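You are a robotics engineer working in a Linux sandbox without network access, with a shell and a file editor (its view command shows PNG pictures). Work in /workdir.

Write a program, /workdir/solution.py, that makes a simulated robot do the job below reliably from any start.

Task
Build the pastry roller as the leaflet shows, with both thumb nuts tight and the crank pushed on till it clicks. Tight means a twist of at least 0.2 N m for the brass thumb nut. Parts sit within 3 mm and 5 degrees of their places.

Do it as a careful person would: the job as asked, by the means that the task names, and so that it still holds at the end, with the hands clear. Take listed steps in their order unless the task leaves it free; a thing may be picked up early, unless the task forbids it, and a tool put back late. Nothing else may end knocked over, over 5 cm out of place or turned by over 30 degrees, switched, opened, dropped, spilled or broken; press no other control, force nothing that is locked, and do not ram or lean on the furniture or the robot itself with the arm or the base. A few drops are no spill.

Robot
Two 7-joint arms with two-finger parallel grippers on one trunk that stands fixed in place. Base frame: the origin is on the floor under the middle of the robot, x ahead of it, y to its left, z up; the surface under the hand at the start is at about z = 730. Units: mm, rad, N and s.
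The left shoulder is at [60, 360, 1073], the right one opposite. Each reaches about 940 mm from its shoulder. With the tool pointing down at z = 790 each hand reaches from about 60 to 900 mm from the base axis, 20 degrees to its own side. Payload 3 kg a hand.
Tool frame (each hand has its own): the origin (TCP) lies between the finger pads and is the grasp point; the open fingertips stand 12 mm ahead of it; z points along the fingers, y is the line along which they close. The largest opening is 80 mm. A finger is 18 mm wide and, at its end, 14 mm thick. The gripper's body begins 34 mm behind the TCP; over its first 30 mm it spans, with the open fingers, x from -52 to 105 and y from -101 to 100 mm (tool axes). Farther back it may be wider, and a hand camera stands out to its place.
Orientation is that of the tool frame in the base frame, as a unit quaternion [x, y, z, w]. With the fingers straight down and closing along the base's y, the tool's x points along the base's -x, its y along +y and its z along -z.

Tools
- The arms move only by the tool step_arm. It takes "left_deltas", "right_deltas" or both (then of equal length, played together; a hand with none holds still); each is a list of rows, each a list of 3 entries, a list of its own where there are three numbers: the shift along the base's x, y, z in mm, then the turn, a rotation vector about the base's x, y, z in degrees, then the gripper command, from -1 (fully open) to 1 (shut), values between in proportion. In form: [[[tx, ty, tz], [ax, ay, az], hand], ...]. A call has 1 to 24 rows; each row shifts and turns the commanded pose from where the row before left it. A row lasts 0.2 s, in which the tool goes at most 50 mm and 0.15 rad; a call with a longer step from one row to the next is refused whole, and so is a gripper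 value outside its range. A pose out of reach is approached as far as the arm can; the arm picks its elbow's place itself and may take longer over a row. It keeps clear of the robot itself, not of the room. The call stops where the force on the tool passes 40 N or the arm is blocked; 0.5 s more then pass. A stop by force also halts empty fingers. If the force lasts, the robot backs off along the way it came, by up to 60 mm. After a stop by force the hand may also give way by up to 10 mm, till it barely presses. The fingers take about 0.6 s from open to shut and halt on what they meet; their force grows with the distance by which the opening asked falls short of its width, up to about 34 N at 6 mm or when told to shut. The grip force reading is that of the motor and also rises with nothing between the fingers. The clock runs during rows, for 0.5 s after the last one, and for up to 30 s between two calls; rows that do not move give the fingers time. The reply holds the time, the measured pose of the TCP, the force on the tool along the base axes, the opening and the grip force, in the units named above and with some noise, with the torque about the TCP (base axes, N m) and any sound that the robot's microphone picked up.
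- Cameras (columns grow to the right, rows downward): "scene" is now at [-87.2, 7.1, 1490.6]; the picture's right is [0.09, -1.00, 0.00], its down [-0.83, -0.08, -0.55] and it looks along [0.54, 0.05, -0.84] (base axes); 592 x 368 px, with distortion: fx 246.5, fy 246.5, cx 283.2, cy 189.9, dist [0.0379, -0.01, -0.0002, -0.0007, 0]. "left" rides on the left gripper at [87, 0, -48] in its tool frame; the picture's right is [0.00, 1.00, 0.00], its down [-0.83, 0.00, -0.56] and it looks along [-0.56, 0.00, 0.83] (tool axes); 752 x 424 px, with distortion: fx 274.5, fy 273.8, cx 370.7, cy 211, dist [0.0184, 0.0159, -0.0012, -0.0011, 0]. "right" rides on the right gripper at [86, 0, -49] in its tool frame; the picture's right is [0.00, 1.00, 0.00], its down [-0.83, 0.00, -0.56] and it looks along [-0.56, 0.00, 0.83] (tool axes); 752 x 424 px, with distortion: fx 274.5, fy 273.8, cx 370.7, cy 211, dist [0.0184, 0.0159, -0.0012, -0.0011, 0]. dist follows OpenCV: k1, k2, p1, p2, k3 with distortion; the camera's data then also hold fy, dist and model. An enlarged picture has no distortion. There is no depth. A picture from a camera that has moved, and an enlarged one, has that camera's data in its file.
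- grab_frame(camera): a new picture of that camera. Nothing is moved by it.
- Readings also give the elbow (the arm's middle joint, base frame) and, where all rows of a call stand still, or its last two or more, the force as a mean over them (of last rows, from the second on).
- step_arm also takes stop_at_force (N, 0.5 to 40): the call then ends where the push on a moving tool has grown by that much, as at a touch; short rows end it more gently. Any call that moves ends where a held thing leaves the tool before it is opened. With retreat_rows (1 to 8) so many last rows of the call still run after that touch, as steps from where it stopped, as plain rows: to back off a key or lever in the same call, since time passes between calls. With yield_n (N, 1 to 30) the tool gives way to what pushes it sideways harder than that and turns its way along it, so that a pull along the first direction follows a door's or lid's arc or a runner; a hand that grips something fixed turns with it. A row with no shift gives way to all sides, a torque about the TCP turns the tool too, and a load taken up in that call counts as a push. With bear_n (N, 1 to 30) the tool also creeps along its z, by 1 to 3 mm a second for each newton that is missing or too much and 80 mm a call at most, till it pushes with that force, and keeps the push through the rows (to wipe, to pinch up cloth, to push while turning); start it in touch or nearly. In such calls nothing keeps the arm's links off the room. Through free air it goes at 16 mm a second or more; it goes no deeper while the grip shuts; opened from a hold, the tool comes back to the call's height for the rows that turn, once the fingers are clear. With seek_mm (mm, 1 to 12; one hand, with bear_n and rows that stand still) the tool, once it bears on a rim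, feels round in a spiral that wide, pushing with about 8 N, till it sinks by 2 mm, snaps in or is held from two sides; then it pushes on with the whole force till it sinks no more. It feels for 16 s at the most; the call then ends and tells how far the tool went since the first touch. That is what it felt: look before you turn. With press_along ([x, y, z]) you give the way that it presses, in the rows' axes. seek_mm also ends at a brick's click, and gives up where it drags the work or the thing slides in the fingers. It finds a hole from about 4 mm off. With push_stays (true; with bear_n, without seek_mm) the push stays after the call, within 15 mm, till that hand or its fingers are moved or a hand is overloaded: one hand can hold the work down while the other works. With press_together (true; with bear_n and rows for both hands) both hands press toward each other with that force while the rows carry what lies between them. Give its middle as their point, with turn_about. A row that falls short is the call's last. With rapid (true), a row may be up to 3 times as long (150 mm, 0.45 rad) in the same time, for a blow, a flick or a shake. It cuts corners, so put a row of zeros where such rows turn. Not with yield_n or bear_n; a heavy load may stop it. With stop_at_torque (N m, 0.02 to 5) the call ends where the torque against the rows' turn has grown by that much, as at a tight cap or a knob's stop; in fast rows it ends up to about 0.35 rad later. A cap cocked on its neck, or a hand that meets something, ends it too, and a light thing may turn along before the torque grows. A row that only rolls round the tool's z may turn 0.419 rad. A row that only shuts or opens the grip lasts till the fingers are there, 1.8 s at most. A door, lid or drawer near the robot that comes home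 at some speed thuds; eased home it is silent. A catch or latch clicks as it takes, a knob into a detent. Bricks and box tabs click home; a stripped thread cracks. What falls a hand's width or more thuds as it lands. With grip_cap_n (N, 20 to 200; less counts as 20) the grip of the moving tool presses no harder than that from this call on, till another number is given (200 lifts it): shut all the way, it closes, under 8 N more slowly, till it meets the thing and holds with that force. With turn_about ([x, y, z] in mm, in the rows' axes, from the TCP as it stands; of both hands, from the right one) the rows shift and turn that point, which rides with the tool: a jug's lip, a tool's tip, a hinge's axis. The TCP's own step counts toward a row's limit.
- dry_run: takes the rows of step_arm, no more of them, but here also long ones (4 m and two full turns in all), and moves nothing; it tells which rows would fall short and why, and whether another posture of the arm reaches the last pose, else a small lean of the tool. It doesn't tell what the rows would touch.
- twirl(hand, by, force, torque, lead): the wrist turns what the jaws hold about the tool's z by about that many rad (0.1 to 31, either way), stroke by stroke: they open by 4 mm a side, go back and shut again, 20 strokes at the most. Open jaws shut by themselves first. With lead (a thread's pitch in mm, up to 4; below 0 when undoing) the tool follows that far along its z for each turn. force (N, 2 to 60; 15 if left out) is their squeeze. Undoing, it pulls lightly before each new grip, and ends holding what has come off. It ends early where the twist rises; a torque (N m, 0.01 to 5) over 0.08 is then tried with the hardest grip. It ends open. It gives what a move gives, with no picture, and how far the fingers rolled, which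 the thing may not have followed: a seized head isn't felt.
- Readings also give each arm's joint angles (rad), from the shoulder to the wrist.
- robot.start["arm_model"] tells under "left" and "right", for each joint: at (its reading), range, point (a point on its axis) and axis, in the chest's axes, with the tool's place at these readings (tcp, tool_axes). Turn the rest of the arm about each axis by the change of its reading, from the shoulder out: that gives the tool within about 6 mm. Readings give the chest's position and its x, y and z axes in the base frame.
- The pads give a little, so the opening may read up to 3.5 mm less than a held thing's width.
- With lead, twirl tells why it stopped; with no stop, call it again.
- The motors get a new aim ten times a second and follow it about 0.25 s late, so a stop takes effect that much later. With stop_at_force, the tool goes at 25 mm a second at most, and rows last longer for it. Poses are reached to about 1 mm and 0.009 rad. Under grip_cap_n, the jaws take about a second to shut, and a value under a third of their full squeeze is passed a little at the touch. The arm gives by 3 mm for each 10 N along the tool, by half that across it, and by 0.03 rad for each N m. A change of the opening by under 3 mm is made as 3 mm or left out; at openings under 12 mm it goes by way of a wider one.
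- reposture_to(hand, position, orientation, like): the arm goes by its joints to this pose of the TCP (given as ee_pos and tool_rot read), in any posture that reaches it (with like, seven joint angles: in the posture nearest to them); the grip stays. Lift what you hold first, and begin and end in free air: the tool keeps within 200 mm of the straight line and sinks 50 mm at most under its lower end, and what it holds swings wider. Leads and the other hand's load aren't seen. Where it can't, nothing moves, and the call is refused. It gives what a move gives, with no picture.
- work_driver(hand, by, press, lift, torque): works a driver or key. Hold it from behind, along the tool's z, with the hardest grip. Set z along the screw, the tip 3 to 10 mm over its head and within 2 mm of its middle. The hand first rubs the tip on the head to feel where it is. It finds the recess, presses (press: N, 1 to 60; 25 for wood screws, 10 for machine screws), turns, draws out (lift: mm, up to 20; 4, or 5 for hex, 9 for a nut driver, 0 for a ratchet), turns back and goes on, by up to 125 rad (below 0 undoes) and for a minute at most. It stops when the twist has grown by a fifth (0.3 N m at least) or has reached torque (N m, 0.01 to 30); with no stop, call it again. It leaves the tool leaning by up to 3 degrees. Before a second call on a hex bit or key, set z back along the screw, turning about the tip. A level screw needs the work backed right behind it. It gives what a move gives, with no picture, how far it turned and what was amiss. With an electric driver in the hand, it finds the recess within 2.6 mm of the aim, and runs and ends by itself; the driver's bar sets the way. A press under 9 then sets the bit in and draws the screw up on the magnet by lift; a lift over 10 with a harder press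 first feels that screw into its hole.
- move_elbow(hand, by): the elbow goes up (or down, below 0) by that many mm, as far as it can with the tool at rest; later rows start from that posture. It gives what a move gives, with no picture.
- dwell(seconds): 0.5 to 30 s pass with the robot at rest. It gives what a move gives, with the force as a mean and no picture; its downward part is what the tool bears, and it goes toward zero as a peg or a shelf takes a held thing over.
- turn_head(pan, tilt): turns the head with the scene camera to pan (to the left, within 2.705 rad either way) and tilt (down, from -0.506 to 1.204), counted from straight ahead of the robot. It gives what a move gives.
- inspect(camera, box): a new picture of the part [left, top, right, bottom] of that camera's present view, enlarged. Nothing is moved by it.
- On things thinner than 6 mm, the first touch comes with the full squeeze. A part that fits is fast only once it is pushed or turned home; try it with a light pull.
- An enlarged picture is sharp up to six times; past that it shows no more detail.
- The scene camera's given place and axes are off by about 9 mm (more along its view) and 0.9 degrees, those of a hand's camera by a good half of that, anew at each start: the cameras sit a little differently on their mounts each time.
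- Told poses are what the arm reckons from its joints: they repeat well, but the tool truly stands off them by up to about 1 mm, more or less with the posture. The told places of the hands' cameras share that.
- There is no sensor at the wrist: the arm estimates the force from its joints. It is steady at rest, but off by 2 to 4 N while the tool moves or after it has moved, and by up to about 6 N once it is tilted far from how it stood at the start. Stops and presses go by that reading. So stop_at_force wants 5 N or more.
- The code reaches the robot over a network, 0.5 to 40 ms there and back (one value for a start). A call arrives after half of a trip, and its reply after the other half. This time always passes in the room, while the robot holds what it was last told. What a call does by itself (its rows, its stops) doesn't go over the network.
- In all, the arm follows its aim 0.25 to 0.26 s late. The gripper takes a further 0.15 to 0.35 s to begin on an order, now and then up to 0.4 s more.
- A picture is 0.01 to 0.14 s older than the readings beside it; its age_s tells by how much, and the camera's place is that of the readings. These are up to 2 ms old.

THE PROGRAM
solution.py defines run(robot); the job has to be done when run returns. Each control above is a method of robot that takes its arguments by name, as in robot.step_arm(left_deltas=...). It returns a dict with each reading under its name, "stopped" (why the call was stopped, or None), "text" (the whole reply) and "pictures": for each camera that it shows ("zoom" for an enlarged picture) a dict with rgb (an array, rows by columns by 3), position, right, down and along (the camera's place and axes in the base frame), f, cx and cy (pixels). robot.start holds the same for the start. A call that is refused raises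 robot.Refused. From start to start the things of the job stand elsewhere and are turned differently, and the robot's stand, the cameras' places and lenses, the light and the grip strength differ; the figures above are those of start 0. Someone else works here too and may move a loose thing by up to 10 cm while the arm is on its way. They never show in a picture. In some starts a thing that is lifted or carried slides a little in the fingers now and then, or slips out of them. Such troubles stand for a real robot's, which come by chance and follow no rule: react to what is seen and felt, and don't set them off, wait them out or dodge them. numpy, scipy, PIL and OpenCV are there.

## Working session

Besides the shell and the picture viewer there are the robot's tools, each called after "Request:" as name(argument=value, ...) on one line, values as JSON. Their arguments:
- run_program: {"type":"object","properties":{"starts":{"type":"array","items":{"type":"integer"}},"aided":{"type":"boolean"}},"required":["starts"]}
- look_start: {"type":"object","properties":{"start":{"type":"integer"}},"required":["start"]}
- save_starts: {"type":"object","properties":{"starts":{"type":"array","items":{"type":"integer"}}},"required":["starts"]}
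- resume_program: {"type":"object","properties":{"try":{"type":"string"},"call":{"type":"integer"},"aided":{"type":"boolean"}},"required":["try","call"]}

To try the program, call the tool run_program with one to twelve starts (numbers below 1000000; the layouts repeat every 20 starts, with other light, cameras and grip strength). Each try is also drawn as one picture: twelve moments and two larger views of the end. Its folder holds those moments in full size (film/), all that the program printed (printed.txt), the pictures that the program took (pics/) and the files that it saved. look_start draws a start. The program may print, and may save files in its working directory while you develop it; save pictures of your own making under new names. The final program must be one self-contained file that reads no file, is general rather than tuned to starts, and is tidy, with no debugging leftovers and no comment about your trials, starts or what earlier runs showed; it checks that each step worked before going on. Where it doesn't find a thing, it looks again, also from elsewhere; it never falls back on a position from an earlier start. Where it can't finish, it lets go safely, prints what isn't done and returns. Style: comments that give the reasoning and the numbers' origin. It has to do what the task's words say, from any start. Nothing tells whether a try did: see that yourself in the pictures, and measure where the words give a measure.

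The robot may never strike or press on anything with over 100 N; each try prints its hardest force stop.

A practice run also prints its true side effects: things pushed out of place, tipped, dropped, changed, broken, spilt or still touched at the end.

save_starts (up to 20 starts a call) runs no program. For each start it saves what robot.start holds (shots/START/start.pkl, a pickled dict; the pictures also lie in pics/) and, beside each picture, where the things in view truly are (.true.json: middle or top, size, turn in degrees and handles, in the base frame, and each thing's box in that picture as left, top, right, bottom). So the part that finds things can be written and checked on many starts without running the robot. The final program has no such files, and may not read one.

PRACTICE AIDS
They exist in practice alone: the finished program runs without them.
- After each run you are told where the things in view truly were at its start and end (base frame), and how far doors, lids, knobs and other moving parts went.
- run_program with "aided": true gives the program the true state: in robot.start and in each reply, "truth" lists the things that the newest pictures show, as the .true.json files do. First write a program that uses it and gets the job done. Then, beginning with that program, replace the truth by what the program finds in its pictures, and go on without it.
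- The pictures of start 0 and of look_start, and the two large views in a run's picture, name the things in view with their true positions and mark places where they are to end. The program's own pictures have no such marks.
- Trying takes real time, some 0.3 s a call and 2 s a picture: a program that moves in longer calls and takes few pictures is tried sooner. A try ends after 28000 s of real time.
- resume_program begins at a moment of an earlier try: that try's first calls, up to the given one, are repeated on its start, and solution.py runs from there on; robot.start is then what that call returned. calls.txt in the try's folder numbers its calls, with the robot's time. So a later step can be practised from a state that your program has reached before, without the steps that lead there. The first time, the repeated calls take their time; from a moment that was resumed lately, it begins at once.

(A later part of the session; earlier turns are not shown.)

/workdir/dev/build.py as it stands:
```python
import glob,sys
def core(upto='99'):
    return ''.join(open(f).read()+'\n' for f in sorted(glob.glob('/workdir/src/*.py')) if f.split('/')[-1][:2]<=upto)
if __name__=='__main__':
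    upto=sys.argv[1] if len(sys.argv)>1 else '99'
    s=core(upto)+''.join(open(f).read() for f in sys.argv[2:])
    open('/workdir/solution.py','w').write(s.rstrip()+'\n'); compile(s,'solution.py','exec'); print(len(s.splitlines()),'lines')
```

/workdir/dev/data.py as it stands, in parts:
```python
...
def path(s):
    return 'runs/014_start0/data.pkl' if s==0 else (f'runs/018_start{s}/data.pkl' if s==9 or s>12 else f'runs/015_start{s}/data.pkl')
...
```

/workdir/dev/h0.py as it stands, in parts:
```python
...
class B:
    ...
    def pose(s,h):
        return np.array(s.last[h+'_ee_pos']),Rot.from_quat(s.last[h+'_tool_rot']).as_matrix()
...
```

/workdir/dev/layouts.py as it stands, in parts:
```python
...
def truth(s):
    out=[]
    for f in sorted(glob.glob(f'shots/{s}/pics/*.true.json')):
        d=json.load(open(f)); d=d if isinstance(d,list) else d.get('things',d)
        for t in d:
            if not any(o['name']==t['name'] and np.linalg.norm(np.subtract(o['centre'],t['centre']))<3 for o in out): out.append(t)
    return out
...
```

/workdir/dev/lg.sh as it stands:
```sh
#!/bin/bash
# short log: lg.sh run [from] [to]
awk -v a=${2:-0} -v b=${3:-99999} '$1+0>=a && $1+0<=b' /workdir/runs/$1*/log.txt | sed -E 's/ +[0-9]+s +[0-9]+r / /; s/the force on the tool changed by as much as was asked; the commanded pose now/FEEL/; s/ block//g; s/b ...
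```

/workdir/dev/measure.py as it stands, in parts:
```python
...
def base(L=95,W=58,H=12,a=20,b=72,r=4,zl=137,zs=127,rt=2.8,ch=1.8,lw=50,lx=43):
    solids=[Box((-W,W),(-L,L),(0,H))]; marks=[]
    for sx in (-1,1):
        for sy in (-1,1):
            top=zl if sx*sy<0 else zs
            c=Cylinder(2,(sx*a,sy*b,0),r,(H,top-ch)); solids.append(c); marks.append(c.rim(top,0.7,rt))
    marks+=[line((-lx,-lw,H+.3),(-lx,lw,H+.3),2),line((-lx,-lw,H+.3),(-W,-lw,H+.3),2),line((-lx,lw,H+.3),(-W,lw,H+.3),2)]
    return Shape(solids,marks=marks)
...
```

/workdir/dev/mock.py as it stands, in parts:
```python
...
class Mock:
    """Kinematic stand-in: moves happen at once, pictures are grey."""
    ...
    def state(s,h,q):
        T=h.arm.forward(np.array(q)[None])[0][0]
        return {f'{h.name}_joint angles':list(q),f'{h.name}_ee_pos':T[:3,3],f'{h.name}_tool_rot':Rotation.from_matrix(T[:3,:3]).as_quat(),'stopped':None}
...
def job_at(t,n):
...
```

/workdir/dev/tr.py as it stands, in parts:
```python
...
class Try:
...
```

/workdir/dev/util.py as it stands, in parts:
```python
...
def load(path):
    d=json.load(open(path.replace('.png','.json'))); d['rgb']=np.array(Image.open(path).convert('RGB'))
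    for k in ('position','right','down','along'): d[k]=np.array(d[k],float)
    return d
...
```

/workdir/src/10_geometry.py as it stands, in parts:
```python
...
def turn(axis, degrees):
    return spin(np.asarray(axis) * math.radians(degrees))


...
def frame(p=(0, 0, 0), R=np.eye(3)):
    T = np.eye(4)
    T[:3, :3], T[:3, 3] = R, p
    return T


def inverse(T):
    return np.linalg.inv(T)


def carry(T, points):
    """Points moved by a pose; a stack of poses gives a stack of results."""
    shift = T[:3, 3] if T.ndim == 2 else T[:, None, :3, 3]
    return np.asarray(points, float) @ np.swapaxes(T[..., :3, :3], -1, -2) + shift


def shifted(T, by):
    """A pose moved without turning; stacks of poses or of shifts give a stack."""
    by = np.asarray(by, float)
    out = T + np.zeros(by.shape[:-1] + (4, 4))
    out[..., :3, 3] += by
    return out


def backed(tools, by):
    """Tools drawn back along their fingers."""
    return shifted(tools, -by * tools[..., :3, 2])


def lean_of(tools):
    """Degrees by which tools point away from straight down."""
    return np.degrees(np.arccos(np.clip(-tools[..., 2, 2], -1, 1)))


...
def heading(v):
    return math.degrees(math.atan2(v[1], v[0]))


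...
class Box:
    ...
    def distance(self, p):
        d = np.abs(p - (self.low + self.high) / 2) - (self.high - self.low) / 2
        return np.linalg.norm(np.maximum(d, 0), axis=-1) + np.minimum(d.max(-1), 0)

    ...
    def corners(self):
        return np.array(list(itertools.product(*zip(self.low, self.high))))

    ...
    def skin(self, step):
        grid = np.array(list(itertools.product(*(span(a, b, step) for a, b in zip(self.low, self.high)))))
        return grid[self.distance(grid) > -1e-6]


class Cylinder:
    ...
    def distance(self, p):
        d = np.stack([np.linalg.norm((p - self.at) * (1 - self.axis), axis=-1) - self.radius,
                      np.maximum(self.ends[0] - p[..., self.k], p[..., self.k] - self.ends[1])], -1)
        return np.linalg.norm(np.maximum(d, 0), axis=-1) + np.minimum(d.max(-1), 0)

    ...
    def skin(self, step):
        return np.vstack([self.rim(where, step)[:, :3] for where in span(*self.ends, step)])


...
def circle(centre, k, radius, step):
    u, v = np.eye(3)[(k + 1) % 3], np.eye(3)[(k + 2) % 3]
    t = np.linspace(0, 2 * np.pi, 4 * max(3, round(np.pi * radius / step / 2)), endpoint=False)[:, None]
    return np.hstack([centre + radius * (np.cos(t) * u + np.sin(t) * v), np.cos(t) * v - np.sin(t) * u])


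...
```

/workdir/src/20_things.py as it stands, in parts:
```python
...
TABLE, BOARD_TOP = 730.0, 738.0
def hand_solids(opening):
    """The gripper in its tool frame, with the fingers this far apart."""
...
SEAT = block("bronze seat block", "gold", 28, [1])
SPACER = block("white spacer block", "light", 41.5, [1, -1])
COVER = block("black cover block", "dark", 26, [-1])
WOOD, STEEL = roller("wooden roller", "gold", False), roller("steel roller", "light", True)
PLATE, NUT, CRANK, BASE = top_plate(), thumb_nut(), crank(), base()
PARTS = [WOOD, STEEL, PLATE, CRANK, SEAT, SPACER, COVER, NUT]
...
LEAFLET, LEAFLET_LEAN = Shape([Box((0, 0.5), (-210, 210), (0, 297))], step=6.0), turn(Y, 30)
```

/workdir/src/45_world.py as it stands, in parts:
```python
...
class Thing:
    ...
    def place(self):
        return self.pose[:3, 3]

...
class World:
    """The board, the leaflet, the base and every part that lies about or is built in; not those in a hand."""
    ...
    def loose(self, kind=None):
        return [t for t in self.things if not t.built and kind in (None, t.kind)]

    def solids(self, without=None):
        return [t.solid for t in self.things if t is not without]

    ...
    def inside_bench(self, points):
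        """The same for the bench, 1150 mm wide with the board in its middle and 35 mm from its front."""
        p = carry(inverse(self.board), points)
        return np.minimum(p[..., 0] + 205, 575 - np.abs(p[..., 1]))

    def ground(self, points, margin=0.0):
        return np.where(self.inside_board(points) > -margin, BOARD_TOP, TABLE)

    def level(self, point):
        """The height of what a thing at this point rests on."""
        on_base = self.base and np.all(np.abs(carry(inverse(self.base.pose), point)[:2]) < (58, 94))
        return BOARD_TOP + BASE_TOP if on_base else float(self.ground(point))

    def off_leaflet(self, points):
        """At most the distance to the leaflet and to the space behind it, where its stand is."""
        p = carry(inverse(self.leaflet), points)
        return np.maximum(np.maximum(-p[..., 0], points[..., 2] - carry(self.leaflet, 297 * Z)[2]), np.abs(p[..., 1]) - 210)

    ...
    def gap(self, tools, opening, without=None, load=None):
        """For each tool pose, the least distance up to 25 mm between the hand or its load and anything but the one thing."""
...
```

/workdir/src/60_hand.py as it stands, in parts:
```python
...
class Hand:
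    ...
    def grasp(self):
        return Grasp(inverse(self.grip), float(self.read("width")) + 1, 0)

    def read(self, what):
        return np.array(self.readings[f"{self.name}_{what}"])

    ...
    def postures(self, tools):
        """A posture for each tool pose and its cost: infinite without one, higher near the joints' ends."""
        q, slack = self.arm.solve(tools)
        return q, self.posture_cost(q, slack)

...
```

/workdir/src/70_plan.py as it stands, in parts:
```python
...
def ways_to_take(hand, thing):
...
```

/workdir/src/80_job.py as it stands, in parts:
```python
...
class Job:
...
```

```bash
cd /workdir; export OMP_NUM_THREADS=1; cat dev/data.py | head -40; ls /tmp/world*.pkl | wc -l; ls -d runs/*start14 runs/*start74 runs/*start34 runs/*start54 runs/*start214 2>/dev/null; python dev/t_why.py 14:COVER 2>&1 | tail -12; grep -n "cover\|black" runs/0*start74/log.txt | cut -c1-200 | head -30
```

```text
import sys,pickle,glob,time
sys.path.insert(0,'/workdir/dev')
from build import core
exec(core('69'))
np.set_printoptions(precision=2,suppress=True,linewidth=200)
def path(s):
    return 'runs/014_start0/data.pkl' if s==0 else (f'runs/018_start{s}/data.pkl' if s==9 or s>12 else f'runs/015_start{s}/data.pkl')
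def load(s):
    D=pickle.load(open(path(s),'rb'))
    mounts={'left':np.eye(4),'right':np.eye(4)}; V={}
    for p in D['pics']:
        pic={**p['pic'],'rgb':cv2.imdecode(p['pic']['rgb'],cv2.IMREAD_COLOR)}
        v=View(pic,mounts[p['hand']],[(Shape(hand_solids(p['width'])[:7],step=50.0),p['tool'])]); v.hand=p['hand']
        V.setdefault(p['tag'],[]).append(v)
    T={}
    for t in D['truth']:
        if not any(np.linalg.norm(np.subtract(o['centre'],t['centre']))<12 for o in T.get(t['name'],[])): T.setdefault(t['name'],[]).append(t)
    return V,mounts,T
def draw(view,items,up=1,col=(0,0,255)):
    im=cv2.resize(view.rgb.astype(np.uint8),None,fx=up,fy=up,interpolation=cv2.INTER_CUBIC)
    for s,T in items:
        _,uv,_=view.edges_of(s,T)
        for u,v in (uv+.5)*up-.5: cv2.circle(im,(int(u*16),int(v*16)),12,col,-1,cv2.LINE_AA,4)
    return im
def save(ims,cols,out='/tmp/a.png',width=None):
    if width: ims=[cv2.resize(i,(width,round(i.shape[0]*width/i.shape[1])),interpolation=cv2.INTER_AREA) for i in ims]
    ims=list(ims)+[np.zeros_like(ims[0])]*(-len(ims)%cols)
    cv2.imwrite(out,np.vstack([np.hstack(ims[i:i+cols]) for i in range(0,len(ims),cols)])[...,::-1])
def loadcal(s):
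    V,m,T=load(s); C=pickle.load(open('dev/cal.pkl','rb'))
    for h in m: m[h][:]=C[s,h][1]
    return V,m,T,C[s][0],C[s,'right'][0]
20
runs/016_start14
runs/018_start14
runs/027_start74
runs/032_start214
14 COVER [ 525. -154.  750.] base [  98. -112.   13.] board [130. -93.  20.] tilt 0 leaf 74.0 ways [2, 2]
14 COVER [ 303. -284.  750.] base [-123. -242.   12.] board [ -91. -223.   21.] tilt 0 leaf 278.0 ways [36, 27]
5:  69    79s   186r survey wooden [510 211 758]; steel  [420 211 758]; top pl [268  36 738]; crank [ 294 -358  749]; bronze [ 473 -205  751]; bronze [ 287 -129  751]; white  [ 452 -460  759]; white  
67: 241   386s   604r == ckpt black cover block
68: 241   386s   606r plan black cover block [ 302.4 -283.9  751.5] left w 18 lean 10 cost 1.4 -> right black cover block
69: 248   395s   616r   locate black cover block [ 301.3 -285.2  752.1] tilt 0 edges 0.75 [244, 248]
70: 248   395s   618r plan black cover block [ 301.3 -285.2  752.1] left w 18 lean 10 cost 1.4 -> right black cover block
76: 266   421s   667r   sought right black cover block [-0.3  0.8  1.1] edges 0.74 [266] 
77: 266   421s   667r == ckpt black cover block
78: 266   421s   667r plan black cover block [ 523.9 -153.8  750.2] right w 58 lean 0 cost 3.4 -> left black cover block
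79: 275   434s   684r   locate black cover block [ 523.3 -153.6  751.2] tilt 0 edges 0.69 [271, 275]
80: 275   434s   684r plan black cover block [ 523.3 -153.6  751.2] right w 58 lean 0 cost 3.2 -> left black cover block
88: 295   465s   738r   sought left black cover block [-0.6  0.9  0.5] edges 0.81 [295] 
```

```bash
cd /workdir; export OMP_NUM_THREADS=1; cat > /tmp/w1.py <<'E'
exec(open('/workdir/dev/mock.py').read())
t=Try('027_start74'); j=job_at(t,266); w=j.world; th=w.loose(COVER)[0]
print(th.place, heading(th.pose[:3,0]), 'leaflet',w.leaflet[:3,3], w.off_leaflet(th.place))
for h in j.hands:
    for way in ways_to_take(h,th):
        tool=th.pose@way.grasp.pose
        print(h.name,way.grasp.width,way.opening,way.grasp.pose[:3,3],'lean',lean_of(tool).round(),'x',tool[:3,0],'cost',round(way.cost,1),[w.gap(backed(tool[None],d),way.opening,th).round(1) for d in (0,20,45)], way.posture.round(2))
for wd in {g.width for g in COVER.grasps}:
    G=[g for g in COVER.grasps if g.width==wd]
    tools=th.pose@np.array([g.pose for g in G]); ok=lean_of(tools)<62; tools=tools[ok]; G=[g for g,o in zip(G,ok) if o]
    if not len(tools): continue
    pr=carry(tools,np.vstack([x.corners() for x in hand_solids(wd+8)]))
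    gr=(pr[...,2]-w.ground(pr,4)).min(1); lf=w.off_leaflet(pr).min(1)-8
    g=np.min([w.gap(backed(tools,d),wd+8,th) for d in (0,20,45)],0)
    pc=np.array([h.postures(tools)[1] for h in j.hands]).T
    o=np.argsort(-g)[:8]
    print('width',wd,len(tools),'gap ok',(g>2).sum())
    for i in o: print('   ',G[i].pose[:3,3],int(lean_of(tools[i])),'z',tools[i][:3,2],'x',tools[i][:3,0],'gap',g[i].round(1),'ground',gr[i].round(),'leaf',lf[i].round(),pc[i].round(1))
E
python /tmp/w1.py
```

```text
[ 523.95 -153.78  750.25] 151.60028234648527 leaflet [ 600.53 -153.16  734.72] 73.84957986911371
left 58 74 [-10.   0.   9.] lean 0.0 x [ 0.88 -0.48  0.  ] cost 3.6 [array([4.2]), array([12.7]), array([25.])] [ 0.83  0.82  0.    1.55  0.    0.77 -2.81]
left 58 74 [10.  0.  9.] lean 10.0 x [ 0.87 -0.47 -0.17] cost 4.0 [array([3.3]), array([10.7]), array([19.9])] [ 0.8   0.87  0.03  1.43  0.04  1.01 -2.84]
right 58 74 [-10.   0.   9.] lean 0.0 x [ 0.88 -0.48  0.  ] cost 3.4 [array([4.2]), array([12.7]), array([25.])] [ 0.4   0.4  -0.    2.34 -0.    0.4  -2.24]
right 58 74 [10.  0.  9.] lean 10.0 x [ 0.87 -0.47 -0.17] cost 3.7 [array([3.3]), array([10.7]), array([19.9])] [ 0.27  0.42  0.12  2.28  0.16  0.56 -2.4 ]
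width 18 110 gap ok 0
    [ 0. 25.  0.] 9 z [ 0.08  0.15 -0.98] x [-0.47 -0.87 -0.17] gap -1.1 ground -1.0 leaf 16.0 [inf  1.]
    [ 0. 25.  0.] 9 z [ 0.08  0.15 -0.98] x [0.47 0.87 0.17] gap -1.1 ground -1.0 leaf 16.0 [1.3 inf]
    [0. 0. 9.] 49 z [ 0.36  0.67 -0.64] x [0.31 0.57 0.77] gap -1.9 ground 7.0 leaf 17.0 [1.3 2.7]
    [ 0. 25.  0.] 49 z [ 0.36  0.67 -0.64] x [0.31 0.57 0.77] gap -2.4 ground -2.0 leaf 23.0 [1.5 2.7]
    [ 0. 16.  9.] 49 z [ 0.36  0.67 -0.64] x [0.31 0.57 0.77] gap -2.6 ground 7.0 leaf 24.0 [1.4 2.7]
    [ 0. 25.  0.] 29 z [ 0.24  0.44 -0.87] x [-0.41 -0.76 -0.5 ] gap -2.6 ground -3.0 leaf 23.0 [inf  1.]
    [ 0. 25.  0.] 29 z [ 0.24  0.44 -0.87] x [0.41 0.76 0.5 ] gap -2.6 ground -3.0 leaf 23.0 [0.9 inf]
    [ 0. 25.  0.] 39 z [ 0.31  0.56 -0.77] x [0.36 0.67 0.64] gap -2.7 ground -3.0 leaf 25.0 [1.1 inf]
width 58 110 gap ok 2
    [-10.   0.   9.] 0 z [ 0. -0. -1.] x [ 0.88 -0.48  0.  ] gap 4.2 ground 9.0 leaf 4.0 [0.7 0.4]
    [10.  0.  9.] 9 z [-0.15  0.08 -0.98] x [ 0.87 -0.47 -0.17] gap 3.3 ground 8.0 leaf 3.0 [0.6 0.4]
    [-10.   0.   0.] 0 z [ 0. -0. -1.] x [ 0.88 -0.48  0.  ] gap -0.4 ground 0.0 leaf -0.0 [1.  0.7]
    [-10.   0.   9.] 9 z [-0.15  0.08 -0.98] x [-0.87  0.47  0.17] gap -2.9 ground 8.0 leaf 11.0 [0.7 0.4]
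    [-10.   0.   9.] 19 z [-0.3   0.16 -0.94] x [-0.83  0.45  0.34] gap -3.3 ground 7.0 leaf -3.0 [0.9 0.4]
    [0. 0. 9.] 0 z [ 0. -0. -1.] x [ 0.88 -0.48  0.  ] gap -3.7 ground 9.0 leaf 12.0 [0.9 0.7]
    [0. 0. 9.] 9 z [-0.15  0.08 -0.98] x [ 0.87 -0.47 -0.17] gap -4.1 ground 8.0 leaf -4.0 [0.7 0.4]
    [10.  0.  0.] 20 z [ 0.3  -0.16 -0.94] x [-0.83  0.45 -0.34] gap -4.9 ground -2.0 leaf 39.0 [inf inf]
```

```bash
cd /workdir; grep -H "SLIP" runs/0[23]*/log.txt | grep -v "^runs/032" | sed -E 's/runs\/([0-9]+)_start([0-9]+)\/log.txt: */\1 \2 /; s/ +/ /g' | cut -c1-170; ls runs/0[23]*/log.txt | grep -v 032_ | wc -l; cat dev/layouts.py | head -30
```

```text
026 48 316 517s 687r * SLIP reposture_to right top plate from [314.9 187.7 907. ] at [386.9 57.6 913.2] w 0.0
026 48 713 1509s 2220r * SLIP reposture_to right crank from [ 524.3 -287.7 798.2] at [ 524.3 -288.2 898.6] w 0.0
026 48 766 1576s 2285r * SLIP step_arm right crank from [ 494.3 -248.7 755.2] at [ 495. -256.9 787.4] w 0.0
026 48 973 1859s 2638r * SLIP reposture_to right crank from [ 475.3 -113.2 929.8] at [ 486.6 -148.8 972.4] w 0.0
026 49 89 137s 257r * SLIP reposture_to right bronze seat block from [ 563.3 -207. 906. ] at [ 608.9 -151.6 913. ] w 0.0
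026 49 534 1042s 1487r * SLIP reposture_to left thumb nut from [ 496.5 -149.7 902.2] at [616.3 26.9 904.9] w 0.0
026 64 86 136s 224r * SLIP reposture_to right bronze seat block from [543.5 -9.4 806.4] at [542.4 -9.7 907.1] w 0.0
027 66 337 551s 896r * SLIP reposture_to right thumb nut from [ 503.2 -312.5 801.9] at [ 503.3 -312.4 801.8] w 0.0
027 66 433 701s 1083r * SLIP reposture_to left thumb nut from [ 352.6 -218.3 802.9] at [ 353.3 -219.4 895.9] w 0.0
027 66 537 1025s 1812r * SLIP step_arm right thumb nut from [ 523.4 -297.3 755.3] at [ 541.4 -283.2 794.4] w 0.0
027 66 603 1136s 1943r * SLIP step_arm right thumb nut from [ 446.1 -199.6 757. ] at [ 445.8 -199.8 786.1] w 0.0
027 67 612 1275s 2420r * SLIP reposture_to right crank from [ 477.3 -338.8 898.5] at [ 433.5 -176.2 926.9] w 0.0
027 71 343 560s 845r * SLIP reposture_to right thumb nut from [ 756.9 -362.8 902.9] at [ 743. -278.9 905.2] w 0.0
027 71 407 657s 953r * SLIP reposture_to right thumb nut from [ 435. -312.9 802.3] at [ 439.4 -313.5 850.2] w 0.0
027 71 621 1189s 1942r * SLIP reposture_to right thumb nut from [ 494.8 -172. 901. ] at [ 494.6 -173.6 919.6] w 0.0
027 75 276 460s 675r * SLIP reposture_to right black cover block from [ 569.3 -253.9 805.4] at [ 569.9 -253.8 905.8] w 0.0
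030 67 93 154s 285r * SLIP reposture_to right bronze seat block from [ 516.6 -448.5 906.2] at [ 533.7 -194.3 912.9] w 0.0
030 67 151 258s 428r * SLIP step_arm right bronze seat block from [ 392.4 -360.7 761.7] at [ 391.9 -360.9 798.6] w 0.0
030 67 323 559s 848r * SLIP step_arm right bronze seat block from [ 525.6 -225. 756.3] at [ 525.5 -224.2 801.7] w 39.5
030 67 403 694s 1033r * SLIP step_arm right bronze seat block from [ 527.2 -225.6 787.7] at [ 526.9 -225.8 786.9] w 47.5
031 100 175 385s 1324r * SLIP step_arm right white spacer block from [288.9 102.3 775.4] at [289.3 102.4 815.6] w 0.0
031 102 89 169s 1028r * SLIP reposture_to right bronze seat block from [ 637.6 -222.7 807.4] at [ 638.2 -223.4 908.2] w 0.0
031 105 172 367s 1267r * SLIP reposture_to right white spacer block from [ 653.8 -292.8 919.2] at [ 626.8 -191. 920.3] w 0.0
031 105 230 484s 1458r * SLIP reposture_to right white spacer block from [ 627.5 -110.9 820.8] at [ 628.1 -109.8 917.2] w 0.0
031 105 559 1346s 2757r * SLIP reposture_to right thumb nut from [ 513.4 -406.5 793.4] at [ 518.4 -407.5 868. ] w 0.0
71
import json,glob,numpy as np,cv2,pickle
def truth(s):
    out=[]
    for f in sorted(glob.glob(f'shots/{s}/pics/*.true.json')):
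        d=json.load(open(f)); d=d if isinstance(d,list) else d.get('things',d)
        for t in d:
            if not any(o['name']==t['name'] and np.linalg.norm(np.subtract(o['centre'],t['centre']))<3 for o in out): out.append(t)
    return out
if __name__=='__main__':
    ims=[]
    col={'bronze':(160,100,30),'white':(255,255,255),'black':(0,0,0),'wooden':(220,170,110),'steel':(140,140,160),'red':(220,30,30),'brass':(250,220,0),'green':(120,190,130)}
    for s in range(20):
        im=np.full((340,500,3),170,np.uint8); k=0.4
        P=lambda x,y:(int(250-y*k),int(340-(x-100)*k))
        T=truth(s); T.sort(key=lambda t:'green' not in t['name'])
        for t in T:
            n=t['name']; c=col.get(n.split()[0],(200,0,200) if 'crank' in n else (150,0,0) if 'base' in n else (230,230,200))
            a,b=t['size'][:2]; yaw=t['yaw']
            if n.endswith(' roller'): a,b,yaw=40,t['size'][2],0
            if 'crank' in n: b=66
            if 'leaflet' in n: print(s,t['centre'],t['size'],t['yaw'],t['tilt'],end=' ')
            R=np.array([[np.cos(np.radians(yaw)),-np.sin(np.radians(yaw))],[np.sin(np.radians(yaw)),np.cos(np.radians(yaw))]])
            pts=np.array([P(*(np.array(t['centre'][:2])+R@[u*a/2,v*b/2])) for u,v in((1,1),(1,-1),(-1,-1),(-1,1))])
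            cv2.fillPoly(im,[pts],c)
            if t['tilt']>3 and not n.endswith(' roller') and 'crank' not in n: cv2.putText(im,str(t['tilt']),tuple(pts[0]),0,0.4,(0,0,255),1)
        for y in(360,-360): cv2.circle(im,P(60,y),int(290*k),(90,90,90),1)
        st=pickle.load(open(f'shots/{s}/start.pkl','rb'))
        print(len(T),st['left_ee_pos'],st['right_ee_pos'],st.get('chest position'))
        cv2.putText(im,str(s),(5,20),0,0.7,(0,0,0),2); cv2.rectangle(im,(0,0),(499,339),(0,0,0))
        ims.append(im)
```

```bash
cd /workdir; export OMP_NUM_THREADS=1; cat > /tmp/w2.py <<'E'
import sys; sys.path.insert(0,'/workdir/dev')
exec(open('/workdir/dev/tr.py').read().split("if __name__")[0])
C=pickle.load(open('dev/cal.pkl','rb'))
import layouts
pts={}
for s in range(20):
    w=World(); w.board,w.leaflet=C[s]; w.base=Thing(BASE,C[s,'right'][0],True); w.things=[w.base]+[Thing(PARTS[i],P) for i,P in pickle.load(open(f'/tmp/world{s}.pkl','rb'))]
    T=layouts.truth(s); L=[t for t in T if 'leaflet' in t['name']]
    lm=carry(w.leaflet,(0,0,148.5))
    print(s,'base',w.base.place[:2].round(),'leaf rel',(lm-w.base.place)[:2].round(),round(heading(w.leaflet[:3,0]),1),'err',(lm-L[0]['centre']).round(1) if L else None, L[0]['yaw']+90 if L else None,
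      'min part-part %.0f'%min(np.linalg.norm((a.place-b.place)[:2]) for a,b in itertools.combinations([t for t in w.loose() if t.kind not in (WOOD,STEEL,CRANK)],2)))
    for t in w.loose(): pts.setdefault(t.kind.name,[]).append((t.place-w.base.place)[:2])
im=np.full((500,1000,3),200,np.uint8); P=lambda p:(int(500-p[1]),int(250-p[0]))
cv2.rectangle(im,P((140,380)),P((-200,-420)),(0,120,0),1); cv2.rectangle(im,P((58,94)),P((-58,-94)),(200,0,0),1)
for (k,v),c in zip(pts.items(),[(220,170,110),(100,100,160),(255,0,0),(200,0,200),(160,100,30),(255,255,255),(0,0,0),(250,220,0)]):
    for p in v: cv2.circle(im,P(p),4,c,-1)
cv2.imwrite('/tmp/a.png',im[...,::-1])
E
python /tmp/w2.py
```

```text
0 base [425.  56.] leaf rel [255. -92.] 0.2 err [-16.8   2.9   5.5] 0.0 min part-part 75
1 base [523.   8.] leaf rel [239.  54.] -2.0 err [-28.4  -0.8   6.8] -1.0 min part-part 60
2 base [523.   6.] leaf rel [259.  33.] 2.3 err [-23.1  -5.8   7.2] 2.0 min part-part 83
3 base [476.  57.] leaf rel [262. -53.] -3.6 err [-28.6   6.7  -3.3] -3.0 min part-part 65
4 base [425.   8.] leaf rel [272.  15.] 6.1 err [-21.6  -3.8  11.6] 4.0 min part-part 90
5 base [525.  58.] leaf rel [255. -16.] -4.4 err [-26.6  -3.7   4.2] -4.0 min part-part 90
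6 base [426.   7.] leaf rel [276.  36.] -3.7 err [-14.7   2.4  -7.8] -4.0 min part-part 65
7 base [426. -44.] leaf rel [281.  -5.] -6.3 err [-22.9  -4.6   9.6] -6.0 min part-part 95
8 base [475.   6.] leaf rel [281.  12.] 1.9 err [-20.3  -1.8   7.3] 2.0 min part-part 89
9 base [675.  56.] leaf rel [266. -27.] 7.8 err None None min part-part 81
10 base [575.  57.] leaf rel [277.  68.] 2.0 err [-10.9  -4.4   1.1] 0.0 min part-part 72
11 base [624.   6.] leaf rel [252. -76.] 3.0 err [-31.7  -7.1   4.5] 2.0 min part-part 69
12 base [425.  57.] leaf rel [269. -32.] -1.1 err [-19.9   3.2   7. ] -3.0 min part-part 69
13 base [524.   6.] leaf rel [262.  32.] -3.9 err [-25.    1.1   4.8] -5.0 min part-part 92
14 base [426. -42.] leaf rel [ 247. -105.] 6.8 err [-13.1  -3.1  -3.3] 2.0 min part-part 72
15 base [525. -44.] leaf rel [269. -14.] -8.8 err [-23.5   4.1  -2.2] -8.0 min part-part 57
16 base [475.   8.] leaf rel [262.  -1.] 3.6 err [-22.6  -9.    6.5] 1.0 min part-part 112
17 base [427. -45.] leaf rel [275.  22.] 8.2 err [-19.1  -3.5  10.3] 10.0 min part-part 85
18 base [476.  58.] leaf rel [250.  27.] -4.7 err [-23.9  -1.3   0.7] -3.0 min part-part 59
19 base [625.   7.] leaf rel [242.  -5.] 5.3 err [-32.3 -11.6   5.2] 3.0 min part-part 96
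```

View /tmp/a.png

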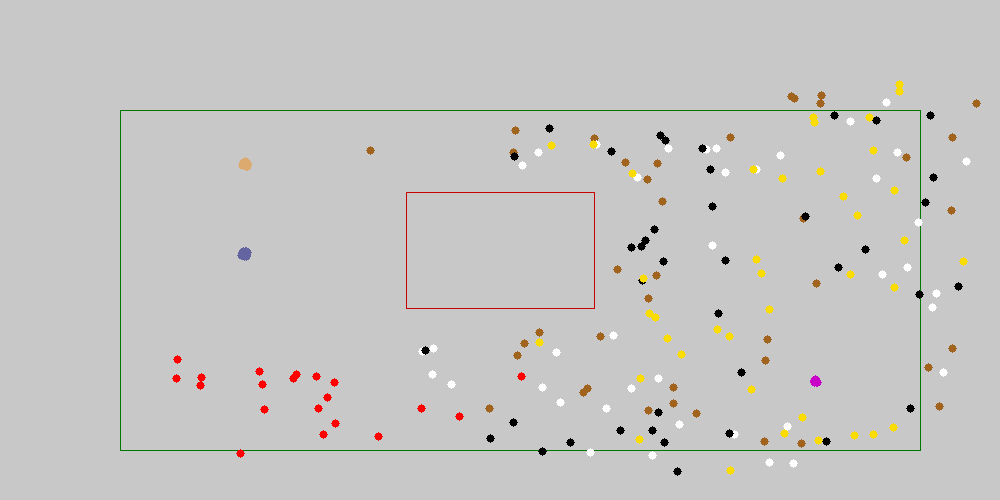

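```bash
cd /workdir; export OMP_NUM_THREADS=1; cat > dev/gen.py <<'E'
"""Random layouts like the twenty, and random places after a fall."""
exec(open('/workdir/dev/mock.py').read())
C=pickle.load(open('/workdir/dev/cal.pkl','rb'))
REL={}
for s in range(20):
    for i,P in pickle.load(open(f'/tmp/world{s}.pkl','rb')): REL.setdefault(PARTS[i],[]).append(shifted(P,-C[s,'right'][0][:3,3]*[1,1,0]))
SMALL=np.array([P[:3,3] for k in (SEAT,SPACER,COVER,NUT) for P in REL[k]])
START=pickle.load(open('/workdir/shots/0/start.pkl','rb'))
def room(w,th): return min(min(s.distance(carry(inverse(P),th.skin)).min(),th.kind.shape.distance(carry(inverse(th.pose)@P,s.skin)).min()) for s,P in w.solids(th))
def layout(rng):
    m=Mock(START); m.verbose=False; j=Job(m); m.job=j; w=j.world
    for h in j.hands: h.readings.update(m.state(h,h.home)); h.aim=h.pose
    b=np.array([rng.choice([425,425,425,475,475,525,525,575,625,675]),rng.choice([-43,7,57]),0.])
    w.base=Thing(BASE,frame(b+BOARD_TOP*Z),True); w.board=frame(b+(-30,-20,BOARD_TOP)); w.things=[w.base]
    w.leaflet=frame(b+(rng.uniform(242,281),rng.uniform(-105,70),BOARD_TOP+128),turn(Z,rng.uniform(-9,9))@LEAFLET_LEAN)@frame((0,0,-148.5))
    for k in (WOOD,STEEL,CRANK): w.things.append(Thing(k,shifted(REL[k][0],b)))
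    for k in (PLATE,SEAT,SEAT,SPACER,SPACER,COVER,COVER,NUT,NUT):
        while True:
            p=(REL[k][rng.integers(20)][:3,3] if k is PLATE else SMALL[rng.integers(len(SMALL))])*[1,1,0]+np.r_[rng.normal(0,15,2),0]
            if abs(p[0])<78 and abs(p[1])<115: continue
            p=p+b; th=Thing(k,frame(p,turn(Z,rng.uniform(0,360)))@k.rests[0][0]); th.pose[2,3]+=w.ground(th.skin).max()
            if w.inside_bench(p)>12 and w.off_leaflet(th.skin).min()>25 and room(w,th)>6 and all(np.linalg.norm((o.place-p)[:2])>57 for o in w.loose()): break
        w.things.append(th)
    return j
def build_to(j,kind,half=False):
    w=j.world
    for steps in j.groups:
        if steps[0].kind is kind: steps=steps[:half*(len(steps)-1)]
        for st in steps:
            if st.done: continue
            th=w.loose(st.kind)[0]; th.pose=w.base.pose@st.places[0]; th.built=True; st.done=True; st.thing=th
        if not steps or steps[0].kind is kind: return next(g for g in j.groups if g[0].kind is kind)
def fall(j,th,rng,upright=False):
    """Somewhere under the way from where it lay to the base."""
    w=j.world; k=th.kind; a=th.place.copy()
    while True:
        p=a+(w.base.place-a)*rng.uniform(0.2,1)+rng.normal(0,35,3); p[2]=0
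        rest=k.rests[0 if upright else rng.integers(len(k.rests))][0]
        yaw=heading(th.pose[:3,0])+rng.normal(0,15) if k in (WOOD,STEEL) else rng.uniform(0,360)
        pose=frame(p,turn(Z,yaw))@rest; pose[2,3]+=w.level(p); t=Thing(k,pose); old=th.pose; th.pose=pose
        if w.inside_bench(p)>12 and w.off_leaflet(th.skin).min()>3 and room(w,th)>-0.1 and (th.skin[:,2]-w.ground(th.skin)).min()>-0.5: return
        th.pose=old
ORDER=[SEAT,WOOD,SPACER,STEEL,COVER,PLATE,NUT,CRANK]
E
cat > dev/t_reach.py <<'E'
exec(open('/workdir/dev/gen.py').read())
mode=sys.argv[1]; a,b=map(int,sys.argv[2:4]); stuck={}; n={}; bad=[]
for seed in range(a,b):
    rng=np.random.default_rng(seed); j=layout(rng); w=j.world; ok=True
    for kind in ORDER:
        build_to(j,kind); things=w.loose(kind)
        if mode=='fall': things=things[:1]; keep=things[0].pose; fall(j,things[0],rng)
        for th in things:
            n[kind.name]=n.get(kind.name,0)+1
            if not any(ways_to_take(h,th) for h in j.hands):
                stuck[kind.name]=stuck.get(kind.name,0)+1; ok=False
                bad.append(f"{seed} {kind.name[:5]} {(th.place-w.base.place).round().astype(int).tolist()}")
    stuck['layouts']=stuck.get('layouts',0)+(not ok)
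print(mode,'stuck',stuck,'of',n); print('; '.join(bad[:40]))
E
mkdir -p dev/worlds; cp /tmp/world*.pkl dev/worlds/; time (python dev/t_reach.py start 0 100 > /tmp/o1 & python dev/t_reach.py fall 0 100 > /tmp/o2; wait); cat /tmp/o1 /tmp/o2
```

```text
Still running in the background as job /tmp/bash_jobs.1000/d0065065dcad (pid 2094).
```

```bash
cat /tmp/bash_jobs.1000/d0065065dcad/stdout /tmp/bash_jobs.1000/d0065065dcad/stderr | cut -c1-1800
```

```text
start stuck {'layouts': 6, 'thumb nut': 4, 'wooden roller': 2} of {'bronze seat block': 200, 'wooden roller': 100, 'white spacer block': 200, 'steel roller': 100, 'black cover block': 200, 'top plate': 100, 'thumb nut': 200, 'crank': 100}
15 thumb [136, -43, 10]; 31 thumb [115, -43, 10]; 35 woode [87, 256, 20]; 46 thumb [96, -28, 10]; 56 woode [87, 256, 20]; 93 thumb [121, -46, 10]
fall stuck {'layouts': 74, 'wooden roller': 43, 'bronze seat block': 22, 'thumb nut': 14, 'top plate': 9, 'crank': 5, 'black cover block': 3, 'steel roller': 8} of {'bronze seat block': 100, 'wooden roller': 100, 'white spacer block': 100, 'steel roller': 100, 'black cover block': 100, 'top plate': 100, 'thumb nut': 100, 'crank': 100}
2 woode [116, 171, 20]; 3 bronz [-12, -55, 30]; 5 bronz [-18, -5, 30]; 6 woode [56, -17, 36]; 7 woode [57, 92, 36]; 8 woode [52, 19, 36]; 9 thumb [36, -18, 29]; 10 top p [-90, 108, 0]; 11 top p [-88, 43, 0]; 12 woode [52, 82, 36]; 12 thumb [-29, -9, 26]; 13 woode [50, 252, 20]; 14 woode [49, 192, 20]; 14 crank [-25, -150, 11]; 15 thumb [-36, 15, 29]; 16 black [90, -85, 13]; 19 thumb [-32, -39, 26]; 21 woode [44, 195, 20]; 22 woode [90, 112, 20]; 23 woode [-3, -14, 36]; 24 woode [55, 61, 36]; 24 top p [-53, 32, 16]; 26 woode [103, -6, 20]; 28 woode [55, 193, 20]; 29 bronz [37, -18, 30]; 30 woode [101, 74, 20]; 30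 crank [51, 19, 27]; 31 bronz [-22, 26, 25]; 31 woode [45, 199, 20]; 32 thumb [84, -5, 13]; 33 bronz [32, 9, 25]; 33 thumb [83, -69, 13]; 35 woode [104, 142, 20]; 36 woode [58, 46, 36]; 37 steel [-80, 91, 20]; 40 bronz [-19, 26, 30]; 41 bronz [-13, -4, 30]; 41 top p [-62, 137, 0]; 42 bronz [39, -19, 25]; 42 woode [52, 203, 20]

real	14m57.166s
user	24m0.931s
sys	0m2.171s
```

```bash
cd /workdir; for f in runs/031*/log.txt runs/030*/log.txt; do echo "$f" | cut -c6-18 | tr '\n' ' '; grep "sought crank" $f | sed -E 's/ *[0-9]+ +([0-9]+)s.*crank (\[.*\]) edges ([0-9.]+).*hangs (.*)/\1s:\4/' | tr '\n' ' '; grep "before snap" $f | tail -1 | sed 's/.*snap//'; echo; done | grep -v '^$'; W=200 bash dev/lg.sh 031_start106 | tail -32
```

```text
031_start100/ 1426s:4.0 1426s:4.2 1434s:4.1 1438s:4.1  [ -3.2 -15.7   5.6]
031_start101/ 
031_start102/ 1546s:4.0 1546s:3.8 1552s:3.7 1556s:3.6  [ -0.1 -12.3   1.3]
031_start103/ 1267s:4.1 1267s:4.3 1274s:4.2 1279s:4.2  [-1.9 -9.1 -0.9]
031_start104/ 1440s:0.7 1440s:0.9 1446s:0.8 1451s:0.8  [ -0.3 -13.9   2.2]
031_start105/ 
031_start106/ 1521s:154.3 1521s:154.0 1527s:154.0 1532s:154.0  [ -3.  -14.5  -0.8]
031_start107/ 1306s:4.7 1306s:4.6 1312s:4.7 1316s:4.7  [-1.1 -7.9 -2. ]
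031_start108/ 1380s:4.6 1380s:4.5 1387s:4.6 1392s:4.6  [ -2.4 -19.9   1.2]
031_start109/ 1486s:3.2 1486s:3.2 1492s:3.7 1496s:3.2  [ -2.9 -18.3   0.5]
031_start110/ 1584s:146.9 1584s:3.9 1590s:3.9 1594s:3.9  [ -3.  -12.6  -1.6]
031_start111/ 
030_start26/l 1313s:9.8 1325s:9.9  [ -4.1 -14.6  -1. ]
030_start49/l 1179s:6.1 1179s:6.5 1184s:6.5 1188s:6.2  [ -0.1 -12.1   1.1]
030_start62/l 1352s:9.4 1352s:9.3 1358s:9.1 1362s:9.2  [ 0.6 17.8 -0.2]
030_start63/l 1243s:9.4 1243s:9.6 1249s:9.5 1253s:9.5  [-1.4 16.5 -1.3]
030_start65/l 1291s:1.2 1291s:2.1 1296s:2.3 1300s:2.1  [ -2.3 -13.2  -1.5]
030_start67/l 
030_start73/l 1296s:8.4 1296s:6.9 1302s:7.4 1306s:7.9  [ -1.3 -17.8   0.1]
030_start75/l 1154s:1.0 1154s:0.9 1160s:1.0 1164s:0.9  [-2.4 -9.4 -3.5]
 463 press left [425.6 103.4 831.8] [0.2 6.4 0.1] [-1.5 -3.4 -0.4] 6.3
 464 press right [429.4 -102.2 850.4] [0.2 6.4 0.1] [-2. -5.4 -1.7] 6.3
 465 press left [425.5 103.4 831.8] [0.1 6.4 0.1] [-1.8 -5.3 -1.7] 6.3
 466 press left [425.6 103. 831.7] [0. 8.6 0.3] [-1.9 -5.6 -1.4] 6.3
 467 press right [429.9 -102.3 850.1] [0. 8.4 0.3] [-2.9 -6.3 -1.2] 6.3
 468 press right [429.5 -101.8 849.7] [0.1 8.7 0.3] [-1.6 -8.2 -0.8] 6.3
 469 press left [425.7 103. 831.6] [0. 9.8 0.3] [-1.5 -8.3 -1.] 6.3
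 470 press left [426. 102.7 831.3] [-0.3 11.5 0.4] [-1.7 -8.6 -1.1] 6.3
 471 press right [429.7 -101.8 849.9] [-0.3 11.3 0.4] [-2.4 -9.7 -1.2] 6.3
 472 press right [429.9 -101.6 849.6] [-0.3 11.7 0.4] [-2.9 -11.7 0.1] 6.3
 473 press left [425.4 102.6 832.1] [-0.1 12.9 0.2] [-3.4 -11.6 0.3] 6.3
 474 press left [425.2 102.6 831.8] [-0.1 15.2 0.3] [-3. -11.5 0.1] 6.3
 475 press right [429.9 -101.4 849.7] [-0.1 15.3 0.2] [-3.1 -14.1 -0.8] 6.3
 476 press left [425.6 102.6 831.4] [0.4 17.1 0.5] [-3. -14.4 -0.7] 6.3
 477 press right [429.9 -101.4 849.7] [0.4 16.9 0.4] [-3. -14.5 -0.8] 6.3
 478 press right [429.8 -100.8 850.2] [0.4 16.6 0.4] [-3. -15.9 -0.1] 6.4
 478 * before snap [-3. -14.5 -0.8]
 478 * step_arm right snap [429.8 -100.8 850.2] [-3. -15.9 -0.1] 
 479 press right [429.8 -100.8 850.1] [0.4 16.7 0.4] [-3.2 -12.8 1.5] 6.4
 480 press left [426.3 102.3 831.4] [0.2 14. 0.] [-2.9 -13. 1.2] 6.4
 481 press right [429.8 -100.9 850.1] [0.2 13.8 -0.1] [-3.2 -10.1 1.] 6.4
 482 press left [425.4 102.4 832.1] [0.9 12.7 -0.6] [-3.2 -10.2 1.4] 6.3
 483 press left [425.5 102.5 831.9] [0.9 9.8 -0.5] [-3. -10. 1.] 6.3
 484 press right [429.7 -101. 850.1] [1. 9.5 -0.5] [-1.4 -5.9 -0.4] 6.3
 485 press left [425.2 102.5 831.8] [1.1 7.3 -0.5] [-1.7 -5.9 -0.4] 6.3
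 486 press right [429.7 -101.1 850.] [1.1 7.1 -0.5] [-1.3 -3.4 -1.1] 6.4
 487 press left [424.9 103.1 831.9] [1.1 2.5 -0.8] [-1.7 -1.6 -1.3] 6.4
 491 sought crank [-0.2 0.8 0.] edges 0.57 [491] hangs 154.3
 492 sought crank [-0.2 0.8 0.1] edges 0.58 [492] hangs 154.0
 494 sought crank [-0.2 0.8 0.] edges 0.57 [494] hangs 154.0
 496 sought crank [-0.2 0.8 0.1] edges 0.57 [496] hangs 154.0
 502 end
```

```bash
cd /workdir; export OMP_NUM_THREADS=1; cat > /tmp/w3.py <<'E'
import sys; sys.path.insert(0,'/workdir/dev')
exec(open('/workdir/dev/tr.py').read().split("if __name__")[0])
import layouts,os
for d in sorted(glob.glob('runs/03[012]*/dev.pkl')):
    s=int(d.split('start')[1].split('/')[0]); D=pickle.load(open(d,'rb'))
    if not D['ck']: continue
    L=[t for t in layouts.truth(s%20) if 'leaflet' in t['name']]
    if not L: continue
    P=D['ck'][min(D['ck'])]['leaflet']; R=turn(Z,L[0]['yaw']+90); c=np.array(L[0]['centre'])
    low=R.T@(P[:3,3]-c); n=R@LEAFLET_LEAN@X
    print(s,'lower edge vs box middle',low.round(0),'normal off %.1f'%(n@(P[:3,3]-c)),'yaw err %.1f'%(heading(P[:3,0])-L[0]['yaw']-90))
E
python /tmp/w3.py; W=150 bash dev/lg.sh 031_start103 | grep -A6 "plan steel\|plan wood" | grep "slide_in\|taken"; cat > /tmp/w4.py <<'E'
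import glob,re
for f in sorted(glob.glob('/workdir/runs/031*/log.txt')):
    L=open(f).read().splitlines(); k=None
    for l in L:
        if '== ckpt' in l: k=l.split('ckpt')[1]
        if 'slide_in' in l and 'roller' in k: print(k,l.split('F')[-1],end=';')
E
python /tmp/w4.py
```

```text
26 lower edge vs box middle [ -99.    0. -122.] normal off -25.3 yaw err -1.3
62 lower edge vs box middle [ -99.   -1. -124.] normal off -24.3 yaw err -0.4
63 lower edge vs box middle [ -95.   -1. -124.] normal off -20.2 yaw err 0.2
65 lower edge vs box middle [ -99.   -1. -122.] normal off -24.6 yaw err -0.1
67 lower edge vs box middle [ -98.   -0. -122.] normal off -23.5 yaw err -0.3
73 lower edge vs box middle [ -96.   -1. -127.] normal off -19.3 yaw err 0.5
75 lower edge vs box middle [ -98.    1. -123.] normal off -22.9 yaw err 0.4
100 lower edge vs box middle [ -88.   -1. -128.] normal off -12.2 yaw err -0.4
102 lower edge vs box middle [ -98.   -2. -124.] normal off -22.6 yaw err -0.2
103 lower edge vs box middle [ -98.   -0. -123.] normal off -23.1 yaw err -0.5
104 lower edge vs box middle [ -99.    2. -123.] normal off -24.0 yaw err 1.2
105 lower edge vs box middle [ -96.    0. -125.] normal off -20.8 yaw err -0.4
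106 lower edge vs box middle [ -97.    1. -122.] normal off -23.3 yaw err 0.3
107 lower edge vs box middle [ -99.    0. -123.] normal off -24.2 yaw err -0.2
108 lower edge vs box middle [ -96.   -1. -124.] normal off -21.0 yaw err -0.0
110 lower edge vs box middle [ -96.   -2. -124.] normal off -21.1 yaw err -0.1
212 lower edge vs box middle [ -98.    0. -124.] normal off -22.6 yaw err -0.1
213 lower edge vs box middle [ -97.   -2. -125.] normal off -21.4 yaw err 0.2
214 lower edge vs box middle [ -86.   -4. -128.] normal off -10.5 yaw err 0.8
215 lower edge vs box middle [ -98.   -2. -123.] normal off -23.6 yaw err 0.0
216 lower edge vs box middle [ -97.   -2. -125.] normal off -21.6 yaw err 0.3
217 lower edge vs box middle [ -95.   -2. -125.] normal off -19.6 yaw err -0.4
218 lower edge vs box middle [ -95.   -1. -125.] normal off -20.1 yaw err 0.6
219 lower edge vs box middle [ -97.   -1. -126.] normal off -20.5 yaw err -0.1
 140 taken w 39.5 look edges 0.63
 229 taken w 39.5 look edges 0.54
 239 slide_in True miss [-0. 0.9 0.3] F [-0.9 0.9 -1.6]
 wooden roller  [ 0.1 -1.2 -1.7]; steel roller  [ 0.1 -1.7 -1.9]; wooden roller  [-1.3  0.5 -2. ]; steel roller  [-1.2 -0.6 -0.6]; wooden roller  [ 0.2  0.3 -2.2]; steel roller  [-0.9  0.9 -1.6]; wooden roller  [-3.5 -0.6  2.7]; steel roller  [-2.4  1.1  1.3]; wooden roller  [-0.5  1.6  1.7]; steel roller  [-0.7  1.6 -0.9]; wooden roller  [ 0.4  0.1 -2.9]; steel roller  [-0.4 -0.5 -1.4]; wooden roller  [ 1.6 -0.9 -1.3]; steel roller  [ 1.4 -0.6  0.2]; wooden roller  [-0.2 -0.5  0.1]; steel roller  [ 1.3  0.3 -2.8]; wooden roller  [ 0.4  0.6 -1.5]; steel roller  [ 0.4  1.4 -2.3]; wooden roller  [-1.7  0.2  3.4]; steel roller  [-1.7 -0.1  7.4];
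```

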